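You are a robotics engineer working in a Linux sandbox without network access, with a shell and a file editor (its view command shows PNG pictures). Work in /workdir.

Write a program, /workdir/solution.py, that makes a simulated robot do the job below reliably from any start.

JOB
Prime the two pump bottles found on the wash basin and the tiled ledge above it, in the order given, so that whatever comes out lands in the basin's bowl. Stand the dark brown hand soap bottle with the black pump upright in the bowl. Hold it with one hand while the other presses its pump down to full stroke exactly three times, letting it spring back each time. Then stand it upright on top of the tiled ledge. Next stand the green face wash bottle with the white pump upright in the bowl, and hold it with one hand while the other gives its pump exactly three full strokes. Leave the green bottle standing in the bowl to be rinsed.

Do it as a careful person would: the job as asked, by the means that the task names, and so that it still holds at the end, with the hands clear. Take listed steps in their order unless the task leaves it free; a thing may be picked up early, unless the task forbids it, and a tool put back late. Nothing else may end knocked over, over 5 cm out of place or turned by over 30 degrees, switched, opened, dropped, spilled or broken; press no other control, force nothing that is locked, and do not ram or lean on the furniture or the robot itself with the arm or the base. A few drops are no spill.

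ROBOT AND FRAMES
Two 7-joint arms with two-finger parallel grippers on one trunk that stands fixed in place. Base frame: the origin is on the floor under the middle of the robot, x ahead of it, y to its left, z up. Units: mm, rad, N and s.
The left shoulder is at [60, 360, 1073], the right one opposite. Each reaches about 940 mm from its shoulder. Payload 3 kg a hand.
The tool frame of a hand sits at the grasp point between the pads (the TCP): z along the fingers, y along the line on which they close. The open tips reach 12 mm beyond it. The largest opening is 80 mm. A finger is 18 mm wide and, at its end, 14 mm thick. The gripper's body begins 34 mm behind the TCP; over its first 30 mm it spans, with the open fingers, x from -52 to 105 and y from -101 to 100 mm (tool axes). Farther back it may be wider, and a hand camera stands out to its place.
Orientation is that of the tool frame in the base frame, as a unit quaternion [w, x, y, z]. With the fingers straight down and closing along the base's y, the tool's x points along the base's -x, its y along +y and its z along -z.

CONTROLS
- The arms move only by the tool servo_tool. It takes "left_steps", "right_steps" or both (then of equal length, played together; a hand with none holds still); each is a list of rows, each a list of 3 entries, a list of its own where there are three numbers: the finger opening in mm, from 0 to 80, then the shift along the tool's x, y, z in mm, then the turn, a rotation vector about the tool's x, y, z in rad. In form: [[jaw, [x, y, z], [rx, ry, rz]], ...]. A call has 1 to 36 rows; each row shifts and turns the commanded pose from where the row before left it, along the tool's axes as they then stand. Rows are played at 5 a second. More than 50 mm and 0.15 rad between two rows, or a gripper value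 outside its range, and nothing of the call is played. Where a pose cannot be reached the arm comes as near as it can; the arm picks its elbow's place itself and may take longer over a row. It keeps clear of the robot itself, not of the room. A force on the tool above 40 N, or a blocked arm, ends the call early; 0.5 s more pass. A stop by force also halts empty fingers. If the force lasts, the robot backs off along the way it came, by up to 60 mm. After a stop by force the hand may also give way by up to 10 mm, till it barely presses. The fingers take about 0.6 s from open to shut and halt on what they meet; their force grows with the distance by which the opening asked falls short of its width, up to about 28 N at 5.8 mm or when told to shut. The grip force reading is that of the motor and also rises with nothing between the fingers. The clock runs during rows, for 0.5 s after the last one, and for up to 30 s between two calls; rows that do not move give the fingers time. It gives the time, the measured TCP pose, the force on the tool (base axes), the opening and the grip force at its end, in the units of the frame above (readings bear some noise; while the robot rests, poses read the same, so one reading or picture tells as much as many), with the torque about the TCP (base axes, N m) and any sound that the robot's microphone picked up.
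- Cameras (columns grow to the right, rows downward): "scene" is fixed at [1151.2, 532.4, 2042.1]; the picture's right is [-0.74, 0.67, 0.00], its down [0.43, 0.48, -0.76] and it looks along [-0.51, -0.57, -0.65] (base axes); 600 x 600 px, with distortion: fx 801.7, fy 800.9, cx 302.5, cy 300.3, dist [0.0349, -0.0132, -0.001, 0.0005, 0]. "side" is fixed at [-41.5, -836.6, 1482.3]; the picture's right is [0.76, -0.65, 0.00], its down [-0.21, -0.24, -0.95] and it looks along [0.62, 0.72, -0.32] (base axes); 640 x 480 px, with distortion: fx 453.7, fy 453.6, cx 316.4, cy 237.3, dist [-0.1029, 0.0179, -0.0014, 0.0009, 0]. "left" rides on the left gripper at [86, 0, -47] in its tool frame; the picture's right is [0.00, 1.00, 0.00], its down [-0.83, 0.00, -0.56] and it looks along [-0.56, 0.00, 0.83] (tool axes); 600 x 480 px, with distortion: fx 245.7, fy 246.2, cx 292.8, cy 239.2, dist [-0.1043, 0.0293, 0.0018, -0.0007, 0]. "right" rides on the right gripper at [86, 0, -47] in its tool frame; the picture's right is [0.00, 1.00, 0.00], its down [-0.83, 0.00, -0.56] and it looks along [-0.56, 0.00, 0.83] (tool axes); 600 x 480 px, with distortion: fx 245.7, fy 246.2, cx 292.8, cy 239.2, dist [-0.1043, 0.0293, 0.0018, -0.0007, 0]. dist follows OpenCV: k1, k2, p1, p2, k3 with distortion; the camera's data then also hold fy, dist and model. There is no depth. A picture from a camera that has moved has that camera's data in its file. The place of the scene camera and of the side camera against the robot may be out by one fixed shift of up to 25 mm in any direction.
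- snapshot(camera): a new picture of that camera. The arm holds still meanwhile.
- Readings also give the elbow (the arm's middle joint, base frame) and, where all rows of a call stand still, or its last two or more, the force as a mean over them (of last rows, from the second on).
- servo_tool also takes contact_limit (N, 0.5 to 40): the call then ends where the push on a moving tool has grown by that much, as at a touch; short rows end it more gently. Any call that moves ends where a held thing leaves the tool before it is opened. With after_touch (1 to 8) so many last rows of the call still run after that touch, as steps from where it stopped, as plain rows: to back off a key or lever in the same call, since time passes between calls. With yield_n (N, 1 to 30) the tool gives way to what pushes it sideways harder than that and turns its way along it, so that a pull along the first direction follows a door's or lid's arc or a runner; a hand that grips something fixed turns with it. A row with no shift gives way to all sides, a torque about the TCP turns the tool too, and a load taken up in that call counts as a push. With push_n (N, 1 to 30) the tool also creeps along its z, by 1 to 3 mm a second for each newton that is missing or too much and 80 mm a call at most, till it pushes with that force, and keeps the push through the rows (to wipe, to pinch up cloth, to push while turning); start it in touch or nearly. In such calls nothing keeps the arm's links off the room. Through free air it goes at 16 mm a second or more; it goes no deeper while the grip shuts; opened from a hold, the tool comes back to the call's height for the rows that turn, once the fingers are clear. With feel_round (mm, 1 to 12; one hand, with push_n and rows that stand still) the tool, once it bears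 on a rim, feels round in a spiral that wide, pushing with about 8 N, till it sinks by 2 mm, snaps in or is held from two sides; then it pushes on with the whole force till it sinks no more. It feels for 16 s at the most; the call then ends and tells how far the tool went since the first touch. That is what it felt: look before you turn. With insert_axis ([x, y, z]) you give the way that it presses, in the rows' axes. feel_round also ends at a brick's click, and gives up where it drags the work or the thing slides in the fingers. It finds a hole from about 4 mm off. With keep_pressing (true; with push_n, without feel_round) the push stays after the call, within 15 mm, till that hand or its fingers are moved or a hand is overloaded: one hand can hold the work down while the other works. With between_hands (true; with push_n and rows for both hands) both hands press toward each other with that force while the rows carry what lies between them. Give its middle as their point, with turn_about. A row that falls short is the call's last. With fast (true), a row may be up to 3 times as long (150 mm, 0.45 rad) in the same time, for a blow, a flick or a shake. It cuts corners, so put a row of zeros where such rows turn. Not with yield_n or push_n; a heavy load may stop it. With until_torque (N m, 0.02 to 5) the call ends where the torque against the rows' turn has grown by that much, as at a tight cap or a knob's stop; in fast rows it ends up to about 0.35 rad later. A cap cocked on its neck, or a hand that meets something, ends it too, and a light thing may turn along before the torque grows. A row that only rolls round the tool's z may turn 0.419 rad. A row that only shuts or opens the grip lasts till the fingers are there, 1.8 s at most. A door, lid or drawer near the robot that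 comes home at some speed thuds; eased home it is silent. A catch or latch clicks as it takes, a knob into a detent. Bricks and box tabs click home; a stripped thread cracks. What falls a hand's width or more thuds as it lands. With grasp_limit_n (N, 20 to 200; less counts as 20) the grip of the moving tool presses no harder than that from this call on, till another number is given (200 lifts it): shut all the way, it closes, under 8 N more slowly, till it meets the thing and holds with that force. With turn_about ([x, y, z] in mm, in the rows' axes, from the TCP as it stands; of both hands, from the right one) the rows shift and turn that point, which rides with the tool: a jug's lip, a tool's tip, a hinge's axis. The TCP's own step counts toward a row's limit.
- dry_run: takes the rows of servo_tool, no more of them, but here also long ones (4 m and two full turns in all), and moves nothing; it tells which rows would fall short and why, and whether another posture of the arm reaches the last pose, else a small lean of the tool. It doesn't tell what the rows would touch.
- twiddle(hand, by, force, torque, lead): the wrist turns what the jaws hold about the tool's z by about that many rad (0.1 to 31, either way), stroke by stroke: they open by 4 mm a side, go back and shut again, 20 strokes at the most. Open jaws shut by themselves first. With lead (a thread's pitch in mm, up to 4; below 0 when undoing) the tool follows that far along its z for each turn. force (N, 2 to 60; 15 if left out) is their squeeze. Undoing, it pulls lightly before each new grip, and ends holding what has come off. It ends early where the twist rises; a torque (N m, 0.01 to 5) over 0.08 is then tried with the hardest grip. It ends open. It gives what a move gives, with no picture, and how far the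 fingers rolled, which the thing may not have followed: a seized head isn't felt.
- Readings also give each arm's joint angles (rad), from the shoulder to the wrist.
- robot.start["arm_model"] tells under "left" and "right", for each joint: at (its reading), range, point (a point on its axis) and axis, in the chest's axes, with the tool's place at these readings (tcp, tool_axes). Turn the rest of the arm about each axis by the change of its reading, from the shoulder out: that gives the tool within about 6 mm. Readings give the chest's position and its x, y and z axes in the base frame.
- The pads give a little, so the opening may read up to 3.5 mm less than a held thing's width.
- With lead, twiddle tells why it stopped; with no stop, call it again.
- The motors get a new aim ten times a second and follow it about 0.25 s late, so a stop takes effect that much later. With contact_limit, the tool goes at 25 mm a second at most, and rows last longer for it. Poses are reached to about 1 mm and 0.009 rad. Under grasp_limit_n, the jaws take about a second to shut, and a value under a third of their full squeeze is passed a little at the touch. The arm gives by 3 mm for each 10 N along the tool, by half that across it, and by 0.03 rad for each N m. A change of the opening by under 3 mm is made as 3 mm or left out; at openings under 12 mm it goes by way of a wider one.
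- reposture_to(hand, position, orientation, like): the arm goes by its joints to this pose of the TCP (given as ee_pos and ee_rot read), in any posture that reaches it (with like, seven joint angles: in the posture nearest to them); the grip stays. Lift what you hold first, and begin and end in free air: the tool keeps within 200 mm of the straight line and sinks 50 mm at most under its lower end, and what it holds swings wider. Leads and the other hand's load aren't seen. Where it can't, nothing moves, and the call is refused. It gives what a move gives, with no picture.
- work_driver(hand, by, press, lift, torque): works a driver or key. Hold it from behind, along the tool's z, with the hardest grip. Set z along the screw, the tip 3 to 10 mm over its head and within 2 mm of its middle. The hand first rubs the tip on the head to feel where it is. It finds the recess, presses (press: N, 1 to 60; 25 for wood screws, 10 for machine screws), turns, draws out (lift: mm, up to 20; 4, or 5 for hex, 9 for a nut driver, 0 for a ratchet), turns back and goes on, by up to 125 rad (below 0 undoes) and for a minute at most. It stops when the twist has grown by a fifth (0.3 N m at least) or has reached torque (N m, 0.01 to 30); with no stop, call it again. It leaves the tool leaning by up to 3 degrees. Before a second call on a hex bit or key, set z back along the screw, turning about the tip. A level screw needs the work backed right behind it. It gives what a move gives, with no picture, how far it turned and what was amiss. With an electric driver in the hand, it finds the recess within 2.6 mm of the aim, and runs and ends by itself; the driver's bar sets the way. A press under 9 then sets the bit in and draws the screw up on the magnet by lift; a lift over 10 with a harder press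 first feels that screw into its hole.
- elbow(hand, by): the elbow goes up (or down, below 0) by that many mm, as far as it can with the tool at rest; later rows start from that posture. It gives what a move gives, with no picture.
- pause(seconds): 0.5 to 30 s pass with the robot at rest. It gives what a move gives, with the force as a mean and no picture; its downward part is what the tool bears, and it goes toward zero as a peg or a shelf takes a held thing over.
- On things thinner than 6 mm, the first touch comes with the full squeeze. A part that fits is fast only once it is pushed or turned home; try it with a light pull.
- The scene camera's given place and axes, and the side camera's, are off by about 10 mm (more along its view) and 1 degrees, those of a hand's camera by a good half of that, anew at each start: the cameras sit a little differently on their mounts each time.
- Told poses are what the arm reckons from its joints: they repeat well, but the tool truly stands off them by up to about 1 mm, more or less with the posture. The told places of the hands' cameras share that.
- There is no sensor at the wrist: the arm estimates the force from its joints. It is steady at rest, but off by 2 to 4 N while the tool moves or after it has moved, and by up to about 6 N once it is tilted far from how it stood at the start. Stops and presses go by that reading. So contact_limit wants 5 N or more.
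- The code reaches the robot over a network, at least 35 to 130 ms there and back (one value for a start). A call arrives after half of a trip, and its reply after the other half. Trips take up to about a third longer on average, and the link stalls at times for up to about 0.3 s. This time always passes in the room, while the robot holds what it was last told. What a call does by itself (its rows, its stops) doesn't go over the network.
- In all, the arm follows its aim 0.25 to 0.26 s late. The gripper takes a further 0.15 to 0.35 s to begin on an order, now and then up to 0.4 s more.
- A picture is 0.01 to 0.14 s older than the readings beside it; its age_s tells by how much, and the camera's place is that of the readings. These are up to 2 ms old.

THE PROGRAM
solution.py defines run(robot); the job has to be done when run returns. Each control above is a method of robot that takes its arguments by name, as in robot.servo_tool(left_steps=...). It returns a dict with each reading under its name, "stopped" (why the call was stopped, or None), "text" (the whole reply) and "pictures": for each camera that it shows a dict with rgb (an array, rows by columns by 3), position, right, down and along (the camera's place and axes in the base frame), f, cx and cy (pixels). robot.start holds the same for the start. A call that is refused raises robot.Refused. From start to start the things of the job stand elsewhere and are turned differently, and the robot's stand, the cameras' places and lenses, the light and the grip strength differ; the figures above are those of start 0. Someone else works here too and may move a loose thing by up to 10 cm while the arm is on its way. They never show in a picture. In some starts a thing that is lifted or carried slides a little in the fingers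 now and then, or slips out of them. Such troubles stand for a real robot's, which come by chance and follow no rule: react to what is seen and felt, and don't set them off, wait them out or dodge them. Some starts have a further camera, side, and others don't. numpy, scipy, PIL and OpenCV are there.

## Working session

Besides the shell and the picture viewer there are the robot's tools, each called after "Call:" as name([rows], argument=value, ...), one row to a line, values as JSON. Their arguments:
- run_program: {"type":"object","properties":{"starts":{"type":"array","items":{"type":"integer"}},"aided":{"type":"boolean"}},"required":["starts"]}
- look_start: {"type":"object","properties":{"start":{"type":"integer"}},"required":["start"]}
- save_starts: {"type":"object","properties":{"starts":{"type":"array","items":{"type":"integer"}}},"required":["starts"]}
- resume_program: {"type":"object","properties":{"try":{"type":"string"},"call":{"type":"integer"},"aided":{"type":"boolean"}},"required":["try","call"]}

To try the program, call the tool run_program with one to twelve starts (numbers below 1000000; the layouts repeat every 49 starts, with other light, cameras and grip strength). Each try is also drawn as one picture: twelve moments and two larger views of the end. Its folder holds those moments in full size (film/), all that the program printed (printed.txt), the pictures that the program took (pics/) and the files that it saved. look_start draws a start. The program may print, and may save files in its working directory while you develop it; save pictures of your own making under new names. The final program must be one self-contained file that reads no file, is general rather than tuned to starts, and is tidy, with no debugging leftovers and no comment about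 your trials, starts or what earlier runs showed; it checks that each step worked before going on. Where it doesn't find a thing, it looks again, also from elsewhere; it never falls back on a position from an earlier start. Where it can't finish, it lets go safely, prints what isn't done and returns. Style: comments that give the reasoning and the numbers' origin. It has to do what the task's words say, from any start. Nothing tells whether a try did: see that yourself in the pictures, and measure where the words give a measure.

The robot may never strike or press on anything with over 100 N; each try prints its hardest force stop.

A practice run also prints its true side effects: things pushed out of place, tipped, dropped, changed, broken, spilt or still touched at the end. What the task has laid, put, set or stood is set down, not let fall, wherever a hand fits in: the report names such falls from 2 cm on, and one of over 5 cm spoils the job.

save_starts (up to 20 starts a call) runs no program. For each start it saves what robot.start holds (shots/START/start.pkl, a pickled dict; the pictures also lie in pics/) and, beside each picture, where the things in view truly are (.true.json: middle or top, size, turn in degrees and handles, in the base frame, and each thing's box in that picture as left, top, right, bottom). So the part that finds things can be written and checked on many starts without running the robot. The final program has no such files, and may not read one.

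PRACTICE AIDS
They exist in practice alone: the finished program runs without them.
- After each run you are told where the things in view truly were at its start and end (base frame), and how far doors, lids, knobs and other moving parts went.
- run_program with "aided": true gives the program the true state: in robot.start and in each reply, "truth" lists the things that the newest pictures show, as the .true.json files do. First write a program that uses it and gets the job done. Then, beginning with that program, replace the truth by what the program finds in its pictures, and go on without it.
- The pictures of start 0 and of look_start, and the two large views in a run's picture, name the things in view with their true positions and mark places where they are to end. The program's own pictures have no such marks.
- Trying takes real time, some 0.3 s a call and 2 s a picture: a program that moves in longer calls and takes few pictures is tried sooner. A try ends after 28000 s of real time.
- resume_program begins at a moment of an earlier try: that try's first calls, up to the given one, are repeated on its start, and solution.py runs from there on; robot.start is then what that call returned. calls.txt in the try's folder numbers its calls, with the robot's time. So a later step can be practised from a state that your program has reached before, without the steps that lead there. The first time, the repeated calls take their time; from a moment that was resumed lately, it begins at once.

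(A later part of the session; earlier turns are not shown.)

```bash
cd /workdir; cat > summ.py <<'E'
import json,pickle,glob,os,numpy as np
for s in sorted(int(d) for d in os.listdir('shots')):
    th={}
    for f in glob.glob(f'shots/{s}/pics/*.true.json'):
        for t in json.load(open(f))['things']: th[t['name']]=t
    st=pickle.load(open(f'shots/{s}/start.pkl','rb'))
    b=th['wash basin bowl'];l=th['tiled ledge'];h=th.get('hand soap bottle');g=th.get('face wash bottle')
    hp=th.get('hand soap pump');gp=th.get('face wash pump')
    f=lambda v:' '.join(f'{x:5.0f}' for x in v)
    print(s,'B',f(b['top']),b['yaw'],'|L',f(l['top']),'|H',f(h['centre']),f(h['size']),h['yaw'],hp['shut_open'][1],'|G',f(g['centre']),f(g['size']),g['yaw'],gp['shut_open'][1],list(st['pictures'])[3:], [k for k in th if k not in('wash basin bowl','tiled ledge','hand soap bottle','face wash bottle','hand soap pump','face wash pump')])
print()
for s in sorted(int(d) for d in os.listdir('shots')):
    st=pickle.load(open(f'shots/{s}/start.pkl','rb'))
    print(s,st['left_ee_pos'],st['left_ee_rot'],st['right_ee_pos'],st['right_ee_rot'],st['chest position'],st['pictures']['scene']['position'],round(st['pictures']['scene']['f']), st['pictures']['side']['position'] if 'side' in st['pictures'] else None)
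E
python3 summ.py
```

```text
0 B   400  -110   766 135.0 |L   424  -636  1195 |H   440  -375   949    68    49   139 63.0 11.0 |G   704  -375  1261    64    64   132 153.0 11.0 ['side'] []
1 B   360   205   766 -180.0 |L   750  -150  1195 |H   603    50   949    68    49   139 -125.0 11.0 |G   773   304  1261    64    64   132 81.0 11.0 ['side'] ['deodorant cap', 'deodorant stick', 'body oil cap', 'body oil bottle', 'serum bottle', 'serum cap', 'hair paste cap', 'black basket', 'perfume cap', 'perfume bottle']
2 B   360     5   766 180.0 |L   750  -350  1195 |H   596   -59   949    68    49   139 179.0 11.0 |G   730   171  1261    64    64   132 127.0 11.0 ['side'] []
3 B   460   105   766 -180.0 |L   850  -250  1195 |H   704   -28   949    68    49   139 19.0 11.0 |G   822   277  1261    64    64   132 -4.0 11.0 ['side'] []
4 B   360   255   766 -180.0 |L   750  -100  1195 |H   606    64   949    68    49   139 -43.0 11.0 |G   723    93  1261    64    64   132 53.0 11.0 ['side'] []
5 B   400  -110   766 135.0 |L   424  -636  1195 |H   427  -380   949    68    49   139 -83.0 11.0 |G   470  -503  1261    64    64   132 16.0 11.0 ['side'] []
6 B   410   155   766 180.0 |L   800  -200  1195 |H   621   -72   949    68    49   139 -111.0 11.0 |G   829   143  1261    64    64   132 -77.0 11.0 ['side'] []
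7 B   360   155   766 180.0 |L   750  -200  1195 |H   586     6   949    68    49   139 35.0 11.0 |G   771    23  1261    64    64   132 84.0 11.0 ['side'] []
8 B   410   155   766 -180.0 |L   800  -200  1195 |H   649    33   949    68    49   139 48.0 11.0 |G   727   168  1261    64    64   132 -95.0 11.0 ['side'] []
9 B   360   255   766 -180.0 |L   750  -100  1195 |H   603    79   949    68    49   139 54.0 11.0 |G   692    89  1261    64    64   132 -56.0 11.0 ['side'] []
10 B   410   255   766 -180.0 |L   800  -100  1195 |H   614   132   949    68    49   139 155.0 11.0 |G   802   376  1261    64    64   132 -39.0 11.0 ['side'] []
11 B   410   155   766 180.0 |L   800  -200  1195 |H   615    41   949    68    49   139 -37.0 11.0 |G   743    52  1261    64    64   132 125.0 11.0 ['side'] []
12 B   360   105   766 -180.0 |L   750  -250  1195 |H   612   -64   949    68    49   139 -174.0 11.0 |G   703   -12  1261    64    64   132 10.0 11.0 ['side'] []
13 B   410   155   766 180.0 |L   800  -200  1195 |H   647   -15   949    68    49   139 -13.0 11.0 |G   766   -69  1261    64    64   132 -72.0 11.0 ['side'] []
14 B   435   -74   766 135.0 |L   460  -601  1195 |H   408  -401   949    68    49   139 110.0 11.0 |G   582  -466  1261    64    64   132 153.0 11.0 ['side'] []
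15 B   460   305   766 -180.0 |L   850   -50  1195 |H   695   226   949    68    49   139 131.0 11.0 |G   794   463  1261    64    64   132 -69.0 11.0 ['side'] ['body oil cap', 'body oil bottle', 'deodorant cap', 'hair paste cap', 'deodorant stick', 'face wipe pack', 'perfume cap', 'perfume bottle', 'black basket', 'serum bottle']
16 B   360   205   766 180.0 |L   750  -150  1195 |H   578    98   949    68    49   139 54.0 11.0 |G   696   125  1261    64    64   132 -176.0 11.0 ['side'] []
17 B   360   205   766 -180.0 |L   750  -150  1195 |H   562    65   949    68    49   139 -163.0 11.0 |G   719   327  1261    64    64   132 -136.0 11.0 ['side'] []
18 B   460   305   766 -180.0 |L   850   -50  1195 |H   678   260   949    68    49   139 -102.0 11.0 |G   862   372  1261    64    64   132 34.0 11.0 ['side'] ['body oil cap', 'body oil bottle', 'deodorant cap', 'hair paste cap', 'deodorant stick', 'face wipe pack', 'perfume cap', 'perfume bottle', 'black basket', 'serum bottle']
19 B   410   155   766 180.0 |L   800  -200  1195 |H   638   107   949    68    49   139 -112.0 11.0 |G   784     0  1261    64    64   132 -160.0 11.0 ['side'] []
20 B   360   205   766 180.0 |L   750  -150  1195 |H   574   106   949    68    49   139 155.0 11.0 |G   768   124  1261    64    64   132 133.0 11.0 ['side'] []
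21 B   410    55   766 180.0 |L   800  -300  1195 |H   668  -169   949    68    49   139 106.0 11.0 |G   776     1  1261    64    64   132 -109.0 11.0 ['side'] []
22 B   460   105   766 -180.0 |L   850  -250  1195 |H   673   -10   949    68    49   139 29.0 11.0 |G   841   248  1261    64    64   132 -87.0 11.0 ['side'] []
23 B   435  -145   766 135.0 |L   460  -672  1195 |H   504  -380   949    68    49   139 -37.0 11.0 |G   653  -492  1261    64    64   132 -121.0 11.0 ['side'] []
24 B   360   205   766 -180.0 |L   750  -150  1195 |H   563    13   949    68    49   139 -87.0 11.0 |G   727    57  1261    64    64   132 90.0 11.0 ['side'] []
25 B   400  -110   766 135.0 |L   424  -636  1195 |H   539  -303   949    68    49   139 117.0 11.0 |G   551  -483  1261    64    64   132 39.0 11.0 ['side'] []
26 B   460   405   766 -180.0 |L   850    50  1195 |H   685   313   949    68    49   139 29.0 11.0 |G   781   473  1261    64    64   132 -65.0 11.0 ['side'] ['face wipe pack', 'hair paste cap', 'hair paste pot', 'body oil cap', 'body oil bottle', 'deodorant cap', 'day tint tube', 'deodorant stick', 'perfume cap', 'perfume bottle']
27 B   410   155   766 -180.0 |L   800  -200  1195 |H   644    -2   949    68    49   139 -122.0 11.0 |G   776    74  1261    64    64   132 -45.0 11.0 ['side'] []
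28 B   360   155   766 -180.0 |L   750  -200  1195 |H   605   -70   949    68    49   139 -28.0 11.0 |G   710   102  1261    64    64   132 98.0 11.0 ['side'] []
29 B   410   205   766 -180.0 |L   800  -150  1195 |H   622    87   949    68    49   139 128.0 11.0 |G   733   351  1261    64    64   132 -150.0 11.0 ['side'] ['deodorant cap', 'deodorant stick', 'body oil cap', 'body oil bottle', 'serum bottle', 'serum cap', 'hair paste cap', 'black basket', 'perfume bottle', 'toner cap']
30 B   360   105   766 180.0 |L   750  -250  1195 |H   611   -59   949    68    49   139 -28.0 11.0 |G   750   -22  1261    64    64   132 -113.0 11.0 ['side'] []
31 B   360   105   766 -180.0 |L   750  -250  1195 |H   588  -126   949    68    49   139 140.0 11.0 |G   708    25  1261    64    64   132 31.0 11.0 ['side'] []
32 B   410   155   766 -180.0 |L   800  -200  1195 |H   656    37   949    68    49   139 19.0 11.0 |G   778   308  1261    64    64   132 114.0 11.0 ['side'] ['deodorant cap', 'deodorant stick', 'body oil cap', 'body oil bottle', 'serum bottle', 'serum cap', 'hair paste cap', 'black basket', 'hair paste pot', 'toner cap']
33 B   360   205   766 -180.0 |L   750  -150  1195 |H   598    52   949    68    49   139 178.0 11.0 |G   721   276  1261    64    64   132 -40.0 11.0 ['side'] ['deodorant cap', 'deodorant stick', 'body oil cap', 'body oil bottle', 'serum bottle', 'serum cap', 'hair paste cap', 'black basket', 'perfume cap', 'perfume bottle']
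34 B   360   105   766 180.0 |L   750  -250  1195 |H   595  -140   949    68    49   139 108.0 11.0 |G   683   165  1261    64    64   132 171.0 11.0 ['side'] []
35 B   410    55   766 180.0 |L   800  -300  1195 |H   666  -154   950    68    49   139 -171.0 11.0 |G   784    27  1261    64    64   132 -26.0 11.0 ['side'] []
36 B   360   255   766 -180.0 |L   750  -100  1195 |H   559    39   949    68    49   139 -72.0 11.0 |G   740   225  1261    64    64   132 141.0 11.0 ['side'] ['deodorant cap', 'body oil cap', 'deodorant stick', 'body oil bottle', 'hair paste cap', 'serum bottle', 'serum cap', 'perfume cap', 'perfume bottle', 'black basket']
37 B   460     5   766 180.0 |L   850  -350  1195 |H   720  -220   949    68    49   139 -67.0 11.0 |G   848   237  1261    64    64   132 42.0 11.0 ['side'] []
38 B   435   -74   766 135.0 |L   460  -601  1195 |H   409  -392   949    68    49   139 76.0 11.0 |G   861  -236  1261    64    64   132 -6.0 11.0 ['side'] []
39 B   410   205   766 -180.0 |L   800  -150  1195 |H   622    78   949    68    49   139 71.0 11.0 |G   770   334  1261    64    64   132 -28.0 11.0 ['side'] []
40 B   360   105   766 -180.0 |L   750  -250  1195 |H   560   -11   949    68    49   139 177.0 11.0 |G   752    97  1261    64    64   132 145.0 11.0 ['side'] []
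41 B   360   155   766 -180.0 |L   750  -200  1195 |H   589   -69   949    68    49   139 -65.0 11.0 |G   712     6  1261    64    64   132 98.0 11.0 ['side'] []
42 B   360   205   766 -180.0 |L   750  -150  1195 |H   597   106   949    68    49   139 113.0 11.0 |G   780   386  1261    64    64   132 -112.0 11.0 ['side'] ['deodorant cap', 'deodorant stick', 'body oil cap', 'body oil bottle', 'serum bottle', 'serum cap', 'hair paste cap', 'black basket', 'perfume cap', 'perfume bottle']
43 B   435   -74   766 135.0 |L   460  -601  1195 |H   414  -393   949    68    49   139 57.0 11.0 |G   697  -288  1261    64    64   132 -6.0 11.0 ['side'] []
44 B   410   155   766 180.0 |L   800  -200  1195 |H   643     8   949    68    49   139 84.0 11.0 |G   820   248  1261    64    64   132 159.0 11.0 ['side'] []
45 B   410    55   766 180.0 |L   800  -300  1195 |H   605   -12   949    68    49   139 -97.0 11.0 |G   799   273  1261    64    64   132 151.0 11.0 ['side'] []
46 B   360   255   766 -180.0 |L   750  -100  1195 |H   599   162   949    68    49   139 24.0 11.0 |G   754   122  1261    64    64   132 139.0 11.0 ['side'] ['deodorant cap', 'body oil cap', 'deodorant stick', 'body oil bottle', 'hair paste cap', 'serum bottle', 'serum cap', 'perfume cap', 'perfume bottle', 'black basket']
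47 B   360   205   766 180.0 |L   750  -150  1195 |H   580    52   949    68    49   139 164.0 11.0 |G   696   159  1261    64    64   132 125.0 11.0 ['side'] []
48 B   360   105   766 180.0 |L   750  -250  1195 |H   615   -42   949    68    49   139 8.0 11.0 |G   761   231  1261    64    64   132 95.0 11.0 ['side'] []
49 B   400  -110   766 135.0 |L   424  -636  1195 |H   440  -375   949    68    49   139 63.0 11.0 |G   704  -375  1261    64    64   132 153.0 11.0 ['side'] []
50 B   360   205   766 -180.0 |L   750  -150  1195 |H   603    50   949    68    49   139 -125.0 11.0 |G   773   304  1261    64    64   132 81.0 11.0 ['side'] ['deodorant cap', 'deodorant stick', 'body oil cap', 'body oil bottle', 'serum bottle', 'serum cap', 'hair paste cap', 'black basket', 'perfume cap', 'perfume bottle']
51 B   360     5   766 180.0 |L   750  -350  1195 |H   596   -59   949    68    49   139 179.0 11.0 |G   730   171  1261    64    64   132 127.0 11.0 ['side'] []
98 B   400  -110   766 135.0 |L   424  -636  1195 |H   440  -375   949    68    49   139 63.0 11.0 |G   704  -375  1261    64    64   132 153.0 11.0 ['side'] []
147 B   400  -110   766 135.0 |L   424  -636  1195 |H   440  -375   949    68    49   139 63.0 11.0 |G   704  -375  1261    64    64   132 153.0 11.0 ['side'] []

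0 [573.0, 359.8, 1306.1] [0.0, 0.0, 1.0, 0.0] [283.8, -296.3, 1515.3] [0.0, 0.0, 1.0, 0.0] [0.0, -0.0, 1073.0] [1151.2  532.4 2042.1] 802 [ -41.5 -836.6 1482.3]
1 [284.4, 179.2, 1515.1] [-0.001, -0.001, 1.0, 0.0] [573.2, -360.2, 1306.4] [0.0, 0.001, 1.0, 0.0] [0.0, -0.1, 1073.0] [-730.7 1515.  2289. ] 802 [ 128.8  888.7 1427.9]
2 [315.2, 116.6, 1515.2] [0.0, 0.0, 1.0, 0.0] [311.3, -127.0, 1514.9] [0.0, 0.001, 1.0, 0.0] [-0.0, -0.0, 1073.1] [ 658.3 -591.1 1909.1] 601 [ 205.7 -953.2 1383.7]
3 [300.0, 149.9, 1515.0] [-0.001, 0.001, 1.0, 0.0] [313.8, -119.6, 1515.7] [0.0, 0.0, 1.0, 0.001] [0.0, 0.0, 1072.9] [ -88.6  947.9 1830.4] 790 [  225.2 -1211.7  1378.3]
4 [295.0, 160.8, 1515.2] [0.0, 0.0, 1.0, 0.0] [318.1, -106.6, 1515.5] [0.001, 0.002, 1.0, 0.0] [-0.0, 0.0, 1072.9] [ 556.   653.6 1876.3] 491 [ 441.7 -727.7 1308. ]
5 [573.2, 359.9, 1306.4] [0.0, 0.0, 1.0, 0.0] [281.9, -298.5, 1515.6] [0.0, 0.0, 1.0, 0.0] [0.0, -0.1, 1073.0] [1221.3  536.4 1995.5] 785 [-204.  -697.8 1471.1]
6 [297.1, 158.4, 1515.6] [0.001, 0.001, 1.0, 0.0] [315.6, -115.5, 1514.7] [-0.001, 0.001, 1.0, 0.0] [0.0, 0.2, 1073.0] [ 344.9  605.2 1861.1] 587 [ -94.2 1089.4 1546. ]
7 [304.2, 142.5, 1515.5] [0.0, 0.001, 1.0, 0.0] [304.1, -142.0, 1515.4] [0.002, 0.0, 1.0, 0.002] [-0.1, 0.2, 1073.2] [ 124.4 1086.9 1781.8] 680 [-209.3 1980.8 1849.2]
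8 [299.3, 152.2, 1515.2] [0.0, 0.0, 1.0, 0.0] [327.7, -73.8, 1514.5] [-0.001, 0.0, 1.0, -0.001] [0.1, -0.2, 1073.1] [ 647.4 -478.  1834.8] 638 [  76.8  800.  1383.5]
9 [299.1, 153.0, 1515.0] [-0.001, 0.0, 1.0, 0.0] [320.2, -99.3, 1515.5] [-0.001, -0.001, 1.0, 0.001] [-0.1, -0.1, 1072.9] [ 580.5 -460.7 1763.2] 599 [ 167.5 1279.9 1562.9]
10 [272.8, 196.3, 1515.5] [0.001, 0.0, 1.0, 0.0] [328.9, -66.1, 1515.0] [0.001, 0.002, 1.0, 0.0] [-0.2, -0.0, 1073.1] [ 506.6  774.  1862.1] 495 [  49.6 -971.3 1561.4]
11 [315.8, 114.2, 1515.4] [0.0, 0.0, 1.0, 0.0] [306.6, -137.5, 1515.5] [0.001, 0.0, 1.0, 0.001] [-0.3, 0.1, 1073.0] [ 103.3  628.4 1692.7] 505 [ 206.7 -769.3 1282.6]
12 [320.3, 100.6, 1515.0] [-0.001, 0.0, 1.0, 0.001] [285.8, -176.2, 1515.3] [0.0, 0.001, 1.0, 0.0] [-0.1, -0.1, 1072.9] [ 461.1 -726.2 1647.2] 588 [  246.3 -1579.9  1504.5]
13 [303.5, 144.1, 1515.3] [0.0, 0.0, 1.0, 0.0] [303.4, -143.2, 1515.4] [0.0, 0.0, 1.0, 0.001] [0.0, -0.1, 1073.1] [ 723.5 -590.3 1738.2] 589 [ 116.9  842.9 1386.9]
14 [573.4, 360.1, 1306.0] [0.0, -0.001, 1.0, 0.0] [184.5, -280.9, 1514.5] [-0.002, 0.002, 1.0, -0.001] [0.1, -0.1, 1072.9] [ -42.6 -559.2 1757.4] 524 [1083.6  577.5 1402.7]
15 [278.0, 303.2, 1515.4] [0.0, -0.001, 1.0, 0.0] [573.1, -360.1, 1306.3] [0.0, 0.0, 1.0, 0.0] [-0.1, -0.0, 1073.2] [ 177.5  629.  1918.6] 682 [-236.6 1126.6 1533.6]
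16 [300.4, 150.0, 1515.2] [0.001, 0.004, 1.0, 0.001] [325.6, -79.8, 1515.5] [-0.001, 0.0, 1.0, 0.001] [0.2, 0.2, 1073.1] [ 153.   759.4 1660.9] 495 [-171.6 1577.  1480.6]
17 [281.0, 183.5, 1515.2] [0.0, 0.0, 1.0, 0.0] [328.9, -68.2, 1515.4] [0.0, 0.0, 1.0, 0.0] [0.1, -0.0, 1073.1] [ 617.7 -578.4 1751.7] 640 [  71.6  932.9 1384.7]
18 [272.7, 306.4, 1516.0] [0.0, 0.001, 1.0, 0.0] [573.1, -359.5, 1306.2] [0.0, 0.0, 1.0, 0.001] [0.0, -0.1, 1073.0] [ 459.1  737.5 1858.5] 421 [-699.5 1855.3 1552.8]
19 [299.4, 154.0, 1515.6] [0.0, -0.001, 1.0, 0.0] [313.4, -122.2, 1515.3] [0.0, 0.002, 1.0, -0.001] [0.1, 0.1, 1072.9] [ 631.6 -439.8 1886.3] 535 [ 173.2 1633.5 1475. ]
20 [286.1, 175.8, 1515.6] [0.0, 0.001, 1.0, 0.0] [329.2, -67.3, 1515.2] [0.0, 0.001, 1.0, 0.0] [-0.0, -0.1, 1073.1] [ 494.   695.  1829.4] 520 [ 270.5 -710.9 1488.5]
21 [318.5, 105.1, 1515.6] [0.0, 0.001, 1.0, -0.001] [282.8, -180.6, 1535.2] [0.0, -0.002, 1.0, 0.0] [0.1, 0.2, 1073.0] [ 627.6  507.5 1836. ] 503 [   19.3 -1158.6  1448.4]
22 [295.4, 159.3, 1515.2] [0.0, 0.0, 1.0, 0.0] [318.4, -106.6, 1515.8] [0.001, 0.001, 1.0, 0.0] [0.1, 0.1, 1072.9] [ 521.7  573.9 1918.6] 475 [ -45.   708.9 1424.6]
23 [573.2, 360.3, 1306.4] [0.0, 0.0, 1.0, 0.0] [253.6, -322.9, 1515.4] [0.0, 0.001, 1.0, -0.001] [-0.1, -0.1, 1072.8] [1364.5  601.7 1816.7] 726 [ 888.9  705.3 1342.3]
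24 [303.3, 144.8, 1515.5] [-0.001, 0.0, 1.0, -0.001] [308.4, -132.5, 1515.2] [0.0, 0.0, 1.0, 0.0] [-0.2, -0.2, 1073.1] [ 533.6 -486.7 1818. ] 605 [ 311.9  918.6 1497.7]
25 [573.1, 360.4, 1306.3] [0.0, 0.0, 1.0, 0.0] [184.7, -280.4, 1515.3] [0.001, 0.0, 1.0, 0.0] [0.0, 0.1, 1073.0] [ 879.5  479.1 1752.1] 579 [1212.5 1806.1 1875.4]
26 [283.2, 297.1, 1515.1] [0.0, 0.0, 1.0, 0.0] [573.1, -360.2, 1306.1] [0.0, 0.0, 1.0, 0.0] [0.0, -0.1, 1073.1] [ 500.1 1226.2 1905.5] 740 [   3.8  860.1 1529.7]
27 [314.3, 118.9, 1515.2] [0.0, 0.0, 1.0, 0.0] [319.4, -103.4, 1515.3] [0.0, 0.001, 1.0, 0.0] [-0.1, 0.2, 1072.9] [ 540.3  565.4 1876.2] 535 [ 111.6  776.8 1501.3]
28 [304.6, 142.2, 1515.4] [0.0, -0.001, 1.0, 0.0] [318.7, -106.1, 1515.3] [0.0, 0.0, 1.0, 0.0] [0.1, -0.2, 1072.9] [ 651.7 -632.1 1672.4] 639 [  174.3 -1136.5  1384.3]
29 [303.7, 276.1, 1515.5] [0.0, 0.0, 1.0, 0.0] [573.1, -359.3, 1306.8] [0.0, -0.001, 1.0, 0.001] [0.1, 0.0, 1073.0] [ -49.4  799.  2080.5] 802 [ 139.3 -840.5 1463.8]
30 [323.5, 90.2, 1515.2] [0.0, 0.0, 1.0, 0.0] [303.2, -145.1, 1515.2] [0.0, 0.001, 1.0, 0.0] [-0.0, 0.1, 1073.0] [ 398.2 -556.3 1852.1] 572 [ 464.3 -882.7 1301.9]
31 [324.9, 87.2, 1515.1] [0.0, -0.001, 1.0, 0.001] [294.9, -161.0, 1515.3] [0.0, 0.0, 1.0, 0.0] [-0.0, 0.0, 1073.2] [ 408.4 -556.1 1836.9] 566 [  41.9 -746.9 1415. ]
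32 [295.1, 159.6, 1515.9] [0.0, 0.0, 1.0, 0.0] [573.1, -359.9, 1306.6] [0.0, 0.0, 1.0, 0.0] [0.1, 0.0, 1073.0] [ 536.5 1014.4 2008. ] 802 [-183.3 1054.6 1593.6]
33 [285.6, 177.2, 1515.6] [0.0, 0.0, 1.0, 0.0] [573.1, -360.1, 1306.4] [0.0, 0.0, 1.0, 0.0] [0.0, -0.0, 1072.9] [ 201.3  628.9 1835.6] 598 [-308.9 1047.6 1384.8]
34 [298.8, 152.9, 1515.2] [0.0, 0.001, 1.0, 0.0] [308.8, -132.1, 1515.5] [0.001, 0.001, 1.0, 0.0] [0.2, 0.2, 1073.1] [  89.8  698.5 1605.6] 513 [  72.9 -800.3 1341.6]
35 [321.8, 93.8, 1515.7] [0.0, 0.0, 1.0, 0.0] [301.7, -148.0, 1515.4] [0.0, 0.001, 1.0, 0.0] [-0.1, 0.0, 1073.2] [ 455.9  470.8 1882.8] 581 [ 482.  -920.1 1362. ]
36 [291.1, 167.3, 1515.5] [0.0, 0.001, 1.0, 0.0] [573.4, -359.5, 1305.6] [-0.001, 0.0, 1.0, 0.001] [0.0, 0.0, 1072.9] [ 289.2  719.9 1780.2] 530 [  -20.4 -1171.3  1374.6]
37 [323.1, 93.0, 1514.4] [-0.001, -0.001, 1.0, 0.001] [305.8, -139.2, 1515.4] [0.0, 0.001, 1.0, 0.0] [-0.1, -0.1, 1073.0] [ 336.7  711.6 1726.7] 532 [  161.9 -1265.4  1404.3]
38 [573.3, 360.1, 1306.1] [0.0, 0.0, 1.0, 0.0] [241.4, -331.9, 1515.4] [0.0, -0.001, 1.0, 0.0] [0.0, 0.1, 1073.2] [1000.4  349.  1793.2] 557 [-177.4 -659.9 1451.9]
39 [276.8, 190.4, 1515.7] [0.001, 0.002, 1.0, -0.002] [325.2, -85.8, 1514.8] [0.0, 0.0, 1.0, 0.0] [0.0, -0.1, 1073.0] [ 480.   801.1 1783.4] 535 [-337.  1527.9 1538.2]
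40 [292.3, 165.9, 1515.2] [0.0, 0.0, 1.0, 0.0] [312.3, -124.1, 1515.3] [0.0, 0.0, 1.0, 0.0] [-0.1, -0.1, 1072.8] [ 466.7  664.7 1769.5] 521 [ 201.2 -789.  1513.2]
41 [322.2, 96.2, 1514.6] [0.0, -0.003, 1.0, 0.001] [298.1, -155.0, 1514.8] [0.0, -0.001, 1.0, -0.001] [0.1, -0.1, 1073.0] [ 200.1  707.9 1706.4] 496 [ 429.6 -769.3 1491.6]
42 [304.1, 274.8, 1515.2] [-0.001, 0.001, 1.0, 0.0] [573.1, -359.6, 1306.0] [0.0, 0.0, 1.0, 0.0] [0.1, -0.0, 1073.0] [ 303.6  888.1 1675. ] 508 [  -2.8 -845.6 1333.7]
43 [573.2, 360.1, 1306.4] [0.0, 0.0, 1.0, 0.0] [271.3, -308.2, 1515.7] [0.001, -0.001, 1.0, 0.001] [0.1, 0.1, 1072.9] [1009.8  484.6 1649.3] 551 [ -95.1 -732.5 1478.2]
44 [297.8, 155.6, 1515.3] [0.0, 0.0, 1.0, 0.0] [328.8, -67.5, 1515.1] [0.0, 0.001, 1.0, 0.0] [-0.1, 0.0, 1073.0] [ 444.6  856.8 1633. ] 534 [-553.8 1325.1 1467.9]
45 [298.9, 153.7, 1515.5] [0.001, 0.0, 1.0, 0.0] [324.5, -87.3, 1515.1] [0.0, 0.001, 1.0, 0.0] [-0.1, -0.1, 1073.0] [ 108.   656.5 1744.7] 560 [   40.1 -1196.5  1395.6]
46 [270.6, 198.6, 1515.6] [0.0, 0.0, 1.0, 0.0] [573.1, -360.3, 1306.6] [0.0, 0.0, 1.0, 0.0] [-0.1, -0.0, 1072.9] [ 139.4  519.5 1899.1] 530 [ 154.   910.3 1315.9]
47 [283.4, 179.9, 1515.6] [0.0, 0.001, 1.0, 0.0] [322.9, -90.9, 1515.3] [0.001, 0.001, 1.0, 0.0] [0.0, -0.0, 1073.1] [ 358.3 -667.7 1571.5] 554 [ 427.5  940.8 1418.6]
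48 [306.3, 137.0, 1515.1] [0.0, 0.001, 1.0, 0.0] [308.4, -133.8, 1514.9] [0.0, 0.0, 1.0, 0.0] [-0.2, -0.1, 1073.0] [ 108.4  459.1 1914.1] 646 [ 129.5  870.6 1383.9]
49 [572.8, 360.3, 1307.0] [0.001, 0.0, 1.0, 0.0] [255.6, -321.5, 1515.6] [0.0, 0.0, 1.0, 0.0] [0.0, -0.0, 1072.8] [ 136.2 -878.5 1612.1] 588 [-993.7 -770.1 1626.2]
50 [289.2, 171.6, 1516.1] [0.001, -0.001, 1.0, -0.001] [573.2, -359.9, 1305.6] [-0.001, 0.0, 1.0, 0.0] [-0.1, -0.1, 1073.0] [-190.2  954.9 1826.5] 744 [-518.5 1937.9 1693.3]
51 [316.8, 111.6, 1514.6] [0.0, 0.001, 1.0, 0.001] [303.9, -144.0, 1515.0] [-0.001, 0.0, 1.0, -0.001] [0.0, 0.1, 1073.0] [ 426.9  513.3 1898.2] 557 [  81.8  750.  1463.8]
98 [573.2, 360.0, 1306.4] [0.0, 0.0, 1.0, 0.0] [190.3, -276.7, 1515.4] [0.0, 0.0, 1.0, 0.0] [0.1, -0.1, 1072.9] [ 877.2  318.7 1882.5] 600 [ -16.8 -889.5 1396. ]
147 [573.0, 360.0, 1305.6] [-0.001, 0.0, 1.0, 0.0] [272.1, -307.2, 1515.5] [0.001, 0.0, 1.0, 0.0] [0.0, -0.0, 1073.1] [ -51.8 -710.5 1658.7] 592 [1115.8  548.3 1336.7]
```

```bash
cd /workdir; mkdir -p view; cat > mont.py <<'E'
import sys,cv2,numpy as np
def mont(ims,cols,w,h,labels=None):
    rows=(len(ims)+cols-1)//cols
    M=np.zeros((rows*h,cols*w,3),np.uint8)
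    for i,im in enumerate(ims):
        s=min(w/im.shape[1],h/im.shape[0])
        r=cv2.resize(im,None,fx=s,fy=s,interpolation=cv2.INTER_AREA if s<1 else cv2.INTER_CUBIC)[:h,:w]
        if labels: cv2.putText(r,str(labels[i]),(4,16),0,0.55,(0,0,255),2)
        M[i//cols*h:i//cols*h+r.shape[0],i%cols*w:i%cols*w+r.shape[1]]=r
    return M
if __name__=='__main__':
    out,cols,w,h=sys.argv[1],int(sys.argv[2]),int(sys.argv[3]),int(sys.argv[4])
    fs=sys.argv[5:]
    cv2.imwrite(out,mont([cv2.imread(f) for f in fs],cols,w,h,[f.replace('shots/','').replace('/pics/','/')[-24:-4] for f in fs]))
E
python3 mont.py view/a.png 4 400 400 $(for s in 1 2 3 4 6 7 8 9 10 12 14 15; do echo shots/$s/pics/000_scene.png; done)
python3 mont.py view/b.png 3 600 480 $(for s in 2 4 8; do echo shots/$s/pics/000_left.png; done) $(for s in 2 4 8; do echo shots/$s/pics/000_right.png; done)
```

```text
(no output)
```

View /workdir/view/a.png

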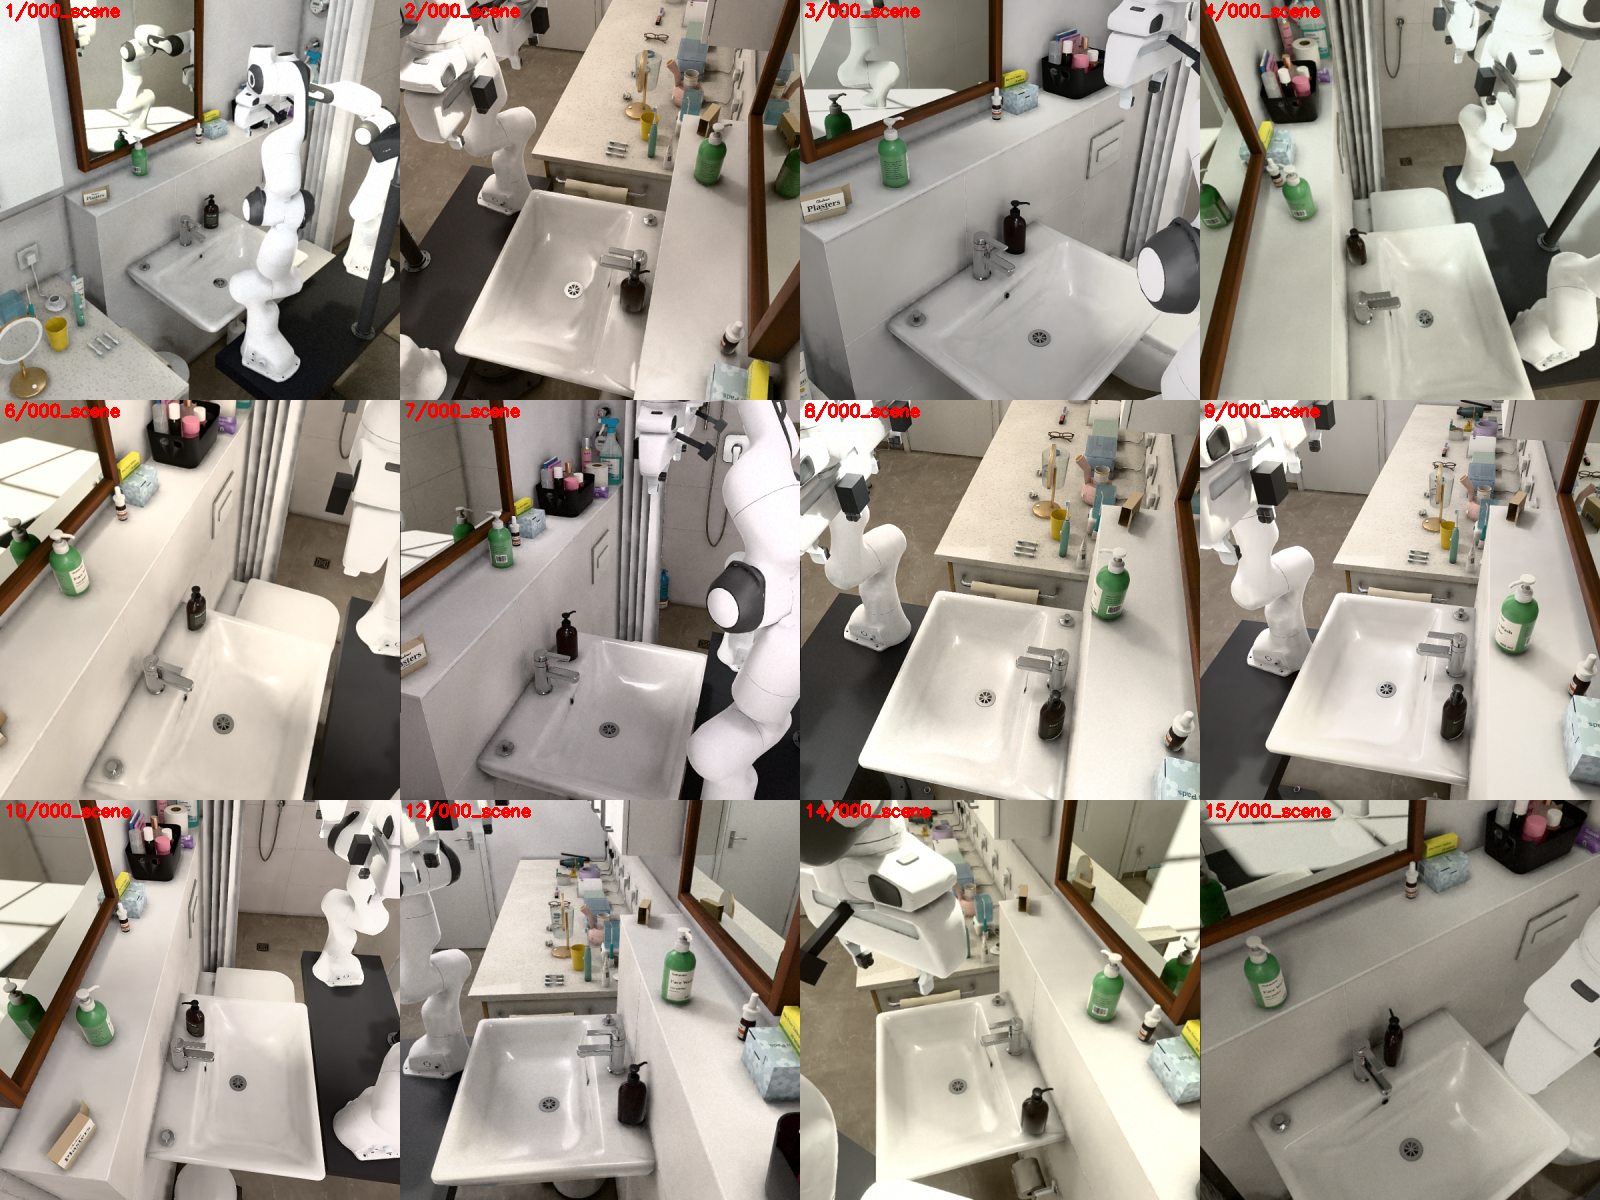

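View /workdir/view/b.png

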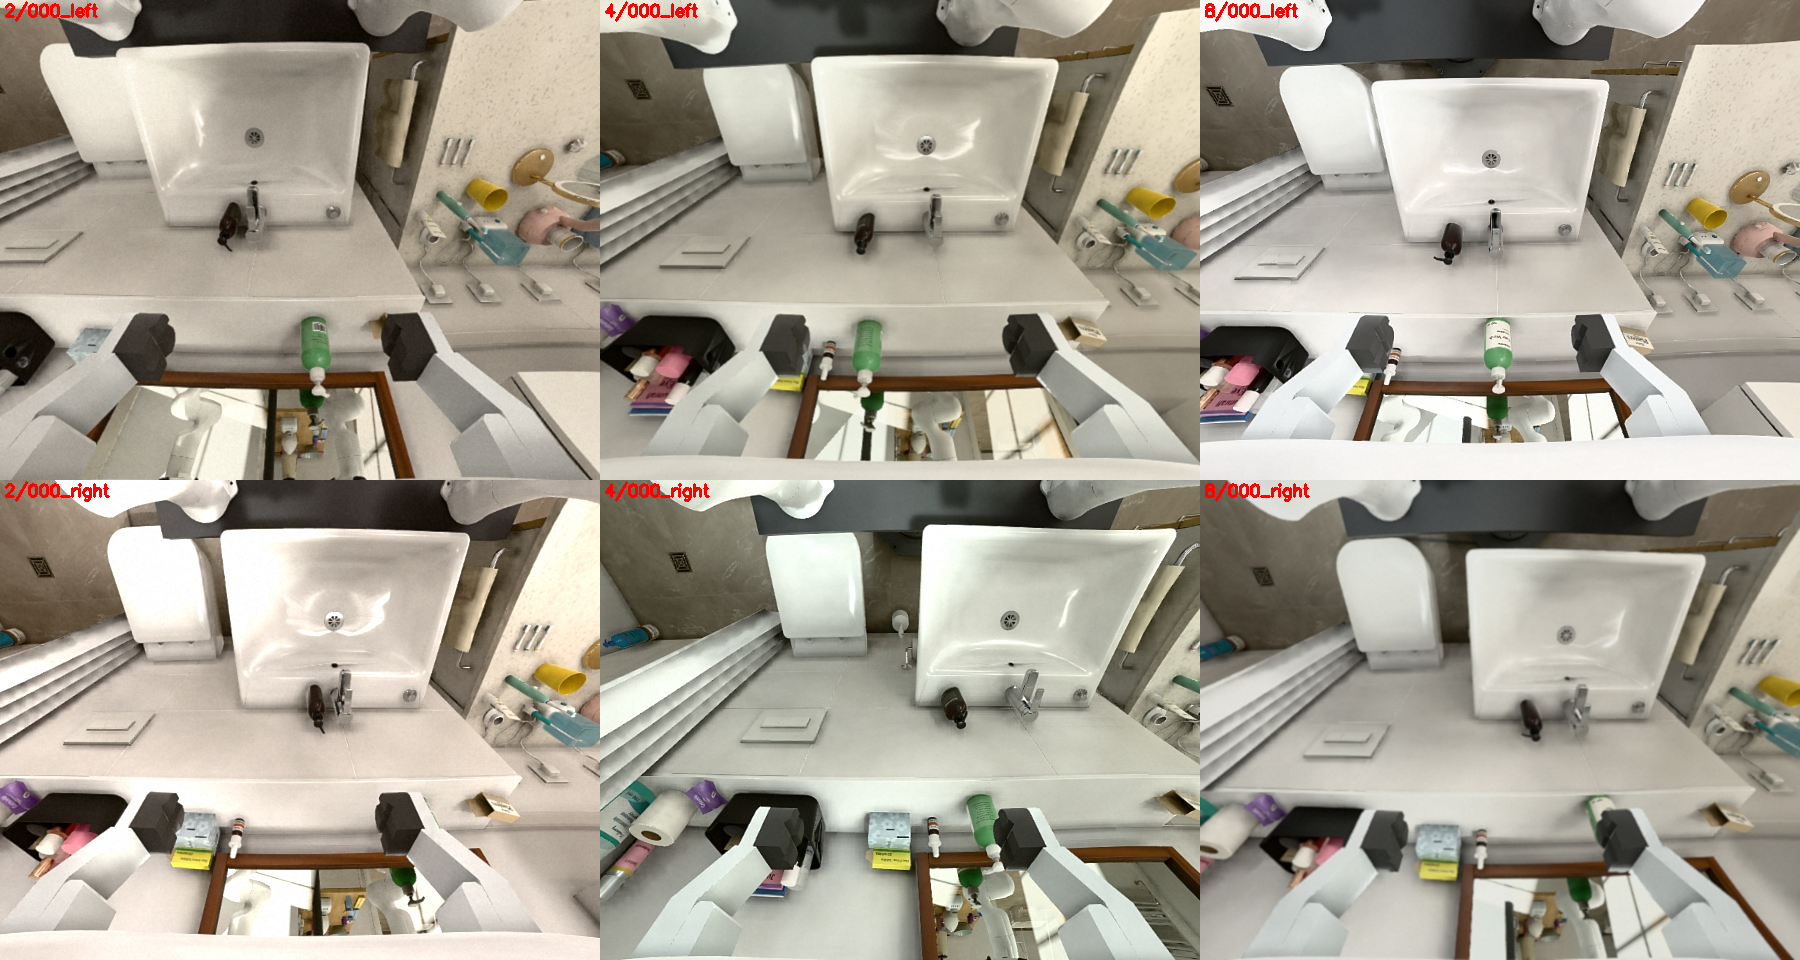

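```bash
cd /workdir; cat > truth.py <<'E'
import json,pickle,glob,os,numpy as np
def truth(s):
    th={}
    for f in glob.glob(f'/workdir/shots/{s}/pics/*.true.json'):
        for t in json.load(open(f))['things']: th[t['name']]=t
    return th
def room(th):
    b=th['wash basin bowl'];a=np.radians(b['yaw']-180)
    R=np.array([[np.cos(a),-np.sin(a),0],[np.sin(a),np.cos(a),0],[0,0,1]]);o=np.array([b['top'][0],b['top'][1],0.])
    return R,o,b['yaw']-180
def start(s): return pickle.load(open(f'/workdir/shots/{s}/start.pkl','rb'))
E
python3 - <<'E'
from truth import *
w=lambda a:(a+180)%360-180
for s in range(49):
    th=truth(s);R,o,a=room(th)
    out=f'{s:2d} B({o[0]:.0f},{o[1]:.0f},{w(a):.0f}) '
    for n in('hand soap','face wash'):
        b=th[n+' bottle'];p=th[n+' pump']
        c=R.T@(np.array(b['centre'])-o);d=R.T@(np.array(p['centre'])-np.array(p['handles'][0]))
        nz=np.degrees(np.arctan2(d[1],d[0]))
        out+=f"| u{c[0]:4.0f} v{c[1]:5.0f} yaw{w(b['yaw']-a):5.0f} noz{nz:5.0f} rel{w(nz-b['yaw']+a):5.0f} "
    print(out)
seen={}
for s in range(49):
    th=truth(s);R,o,a=room(th)
    for n,t in th.items():
        if 'centre' in t and not n.startswith(('hand soap','face wash')):
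            seen.setdefault(n,set()).add((tuple(np.round(R.T@(np.array(t['centre'])-o))),tuple(t.get('size',()))))
for n,v in seen.items(): print(n,[(list(map(int,a)),b) for a,b in v])
E
python3 - <<'E'
import json,cv2,numpy as np
from mont import mont
ims=[];lab=[]
for s in range(49):
  for cam in('scene','side'):
    for t in json.load(open(f'shots/{s}/pics/000_{cam}.true.json'))['things']:
        if t['name'] in('hand soap bottle','face wash bottle') and 'box' in t:
            l,tp,r,b=t['box'];ims.append((b-tp,t['name'],s,cam,t['box']))
out=[]
for n in('hand soap bottle','face wash bottle'):
    for h,_,s,cam,(l,tp,r,b) in sorted([i for i in ims if i[1]==n],reverse=True)[:5]:
        im=cv2.imread(f'shots/{s}/pics/000_{cam}.png');m=int(h*.4)
        out.append(im[max(tp-m,0):b+m//2,max(l-m,0):r+m]);lab.append(f'{s} {cam}')
cv2.imwrite('view/a.png',mont(out,5,320,420,lab))
E
```

```text
 0 B(400,-110,-45) | u 216 v -159 yaw  108 noz  -45 rel -153 | u 402 v   28 yaw -162 noz  108 rel  -90 
 1 B(360,205,0) | u 243 v -155 yaw -125 noz   81 rel -154 | u 413 v   99 yaw   81 noz  -11 rel  -92 
 2 B(360,5,0) | u 236 v  -64 yaw  179 noz   27 rel -152 | u 370 v  166 yaw  127 noz   37 rel  -90 
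 3 B(460,105,0) | u 244 v -133 yaw   19 noz -129 rel -148 | u 362 v  172 yaw   -4 noz  -90 rel  -86 
 4 B(360,255,0) | u 246 v -191 yaw  -43 noz  162 rel -155 | u 363 v -162 yaw   53 noz  -37 rel  -90 
 5 B(400,-110,-45) | u 210 v -172 yaw  -38 noz  174 rel -148 | u 327 v -228 yaw   61 noz  -36 rel  -97 
 6 B(410,155,0) | u 211 v -227 yaw -111 noz   99 rel -150 | u 419 v  -12 yaw  -77 noz -158 rel  -81 
 7 B(360,155,0) | u 226 v -149 yaw   35 noz -117 rel -152 | u 411 v -132 yaw   84 noz  -11 rel  -95 
 8 B(410,155,0) | u 239 v -122 yaw   48 noz  -99 rel -147 | u 317 v   13 yaw  -95 noz  180 rel  -85 
 9 B(360,255,0) | u 243 v -176 yaw   54 noz  -99 rel -153 | u 332 v -166 yaw  -56 noz -143 rel  -87 
10 B(410,255,0) | u 204 v -123 yaw  155 noz   -0 rel -155 | u 392 v  121 yaw  -39 noz -127 rel  -88 
11 B(410,155,0) | u 205 v -114 yaw  -37 noz  171 rel -152 | u 333 v -103 yaw  125 noz   37 rel  -88 
12 B(360,105,0) | u 252 v -169 yaw -174 noz   39 rel -147 | u 343 v -117 yaw   10 noz  -79 rel  -89 
13 B(410,155,0) | u 237 v -170 yaw  -13 noz -162 rel -149 | u 356 v -224 yaw  -72 noz -158 rel  -86 
14 B(435,-74,-45) | u 212 v -250 yaw  155 noz    6 rel -149 | u 381 v -173 yaw -162 noz  113 rel  -85 
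15 B(460,305,0) | u 235 v  -79 yaw  131 noz  -18 rel -149 | u 334 v  158 yaw  -69 noz -158 rel  -89 
16 B(360,205,0) | u 218 v -107 yaw   54 noz  -99 rel -153 | u 336 v  -80 yaw -176 noz   90 rel  -94 
17 B(360,205,0) | u 202 v -140 yaw -163 noz   45 rel -152 | u 359 v  122 yaw -136 noz  135 rel  -89 
18 B(460,305,0) | u 218 v  -45 yaw -102 noz  108 rel -150 | u 402 v   67 yaw   34 noz  -53 rel  -87 
19 B(410,155,0) | u 228 v  -48 yaw -112 noz   90 rel -158 | u 374 v -155 yaw -160 noz  112 rel  -88 
20 B(360,205,0) | u 214 v  -99 yaw  155 noz    0 rel -155 | u 408 v  -81 yaw  133 noz   37 rel  -96 
21 B(410,55,0) | u 258 v -224 yaw  106 noz  -51 rel -157 | u 366 v  -54 yaw -109 noz  169 rel  -82 
22 B(460,105,0) | u 213 v -115 yaw   29 noz -121 rel -150 | u 381 v  143 yaw  -87 noz  180 rel  -93 
23 B(435,-145,-45) | u 215 v -117 yaw    8 noz -144 rel -152 | u 400 v  -91 yaw  -76 noz -172 rel  -96 
24 B(360,205,0) | u 203 v -192 yaw  -87 noz  121 rel -152 | u 367 v -148 yaw   90 noz   -0 rel  -90 
25 B(400,-110,-45) | u 235 v  -38 yaw  162 noz    6 rel -156 | u 371 v -157 yaw   84 noz   -8 rel  -92 
26 B(460,405,0) | u 225 v  -92 yaw   29 noz -121 rel -150 | u 321 v   68 yaw  -65 noz -158 rel  -93 
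27 B(410,155,0) | u 234 v -157 yaw -122 noz   90 rel -148 | u 366 v  -81 yaw  -45 noz -135 rel  -90 
28 B(360,155,0) | u 245 v -225 yaw  -28 noz  180 rel -152 | u 350 v  -53 yaw   98 noz   11 rel  -87 
29 B(410,205,0) | u 212 v -118 yaw  128 noz  -27 rel -155 | u 323 v  146 yaw -150 noz  121 rel  -89 
30 B(360,105,0) | u 251 v -164 yaw  -28 noz  180 rel -152 | u 390 v -127 yaw -113 noz  158 rel  -89 
31 B(360,105,0) | u 228 v -231 yaw  140 noz   -9 rel -149 | u 348 v  -80 yaw   31 noz  -59 rel  -90 
32 B(410,155,0) | u 246 v -118 yaw   19 noz -129 rel -148 | u 368 v  153 yaw  114 noz   22 rel  -92 
33 B(360,205,0) | u 238 v -153 yaw  178 noz   27 rel -151 | u 361 v   71 yaw  -40 noz -127 rel  -87 
34 B(360,105,0) | u 235 v -245 yaw  108 noz  -51 rel -159 | u 323 v   60 yaw  171 noz   79 rel  -92 
35 B(410,55,0) | u 256 v -209 yaw -171 noz   31 rel -158 | u 374 v  -28 yaw  -26 noz -112 rel  -86 
36 B(360,255,0) | u 199 v -216 yaw  -72 noz  135 rel -153 | u 380 v  -30 yaw  141 noz   53 rel  -88 
37 B(460,5,0) | u 260 v -225 yaw  -67 noz  141 rel -152 | u 388 v  232 yaw   42 noz  -45 rel  -87 
38 B(435,-74,-45) | u 206 v -243 yaw  121 noz  -29 rel -150 | u 416 v  187 yaw   39 noz  -45 rel  -84 
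39 B(410,205,0) | u 212 v -127 yaw   71 noz  -81 rel -152 | u 360 v  129 yaw  -28 noz -121 rel  -93 
40 B(360,105,0) | u 200 v -116 yaw  177 noz   27 rel -150 | u 392 v   -8 yaw  145 noz   53 rel  -92 
41 B(360,155,0) | u 229 v -224 yaw  -65 noz  141 rel -154 | u 352 v -149 yaw   98 noz   11 rel  -87 
42 B(360,205,0) | u 237 v  -99 yaw  113 noz  -39 rel -152 | u 420 v  181 yaw -112 noz  158 rel  -90 
43 B(435,-74,-45) | u 211 v -240 yaw  102 noz  -45 rel -147 | u 337 v   34 yaw   39 noz  -56 rel  -95 
44 B(410,155,0) | u 233 v -147 yaw   84 noz  -72 rel -156 | u 410 v   93 yaw  159 noz   68 rel  -91 
45 B(410,55,0) | u 195 v  -67 yaw  -97 noz  108 rel -155 | u 389 v  218 yaw  151 noz   53 rel  -98 
46 B(360,255,0) | u 239 v  -93 yaw   24 noz -129 rel -153 | u 394 v -133 yaw  139 noz   45 rel  -94 
47 B(360,205,0) | u 220 v -153 yaw  164 noz    9 rel -155 | u 336 v  -46 yaw  125 noz   37 rel  -88 
48 B(360,105,0) | u 255 v -147 yaw    8 noz -149 rel -157 | u 401 v  126 yaw   95 noz    0 rel  -95 
deodorant cap [([372, -603, 1306], (51.0, 51.0, 30.0))]
deodorant stick [([372, -603, 1245], (47.0, 47.0, 92.0))]
body oil cap [([368, -663, 1311], (36.0, 36.0, 28.0))]
body oil bottle [([368, -663, 1248], (46.0, 46.0, 98.0))]
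serum bottle [([412, -581, 1265], (36.0, 36.0, 132.0))]
serum cap [([412, -581, 1348], (30.0, 30.0, 33.0))]
hair paste cap [([372, -720, 1270], (56.0, 56.0, 18.0))]
black basket [([414, -657, 1242], (163.0, 233.0, 95.0))]
perfume cap [([414, -683, 1341], (24.0, 24.0, 36.0))]
perfume bottle [([414, -683, 1261], (52.0, 52.0, 124.0))]
face wipe pack [([342, -818, 1209], ())]
hair paste pot [([372, -720, 1230], (54.0, 54.0, 62.0))]
day tint tube [([418, -737, 1253], (41.0, 29.0, 91.0))]
toner cap [([458, -581, 1335], (40.0, 40.0, 36.0))]
```

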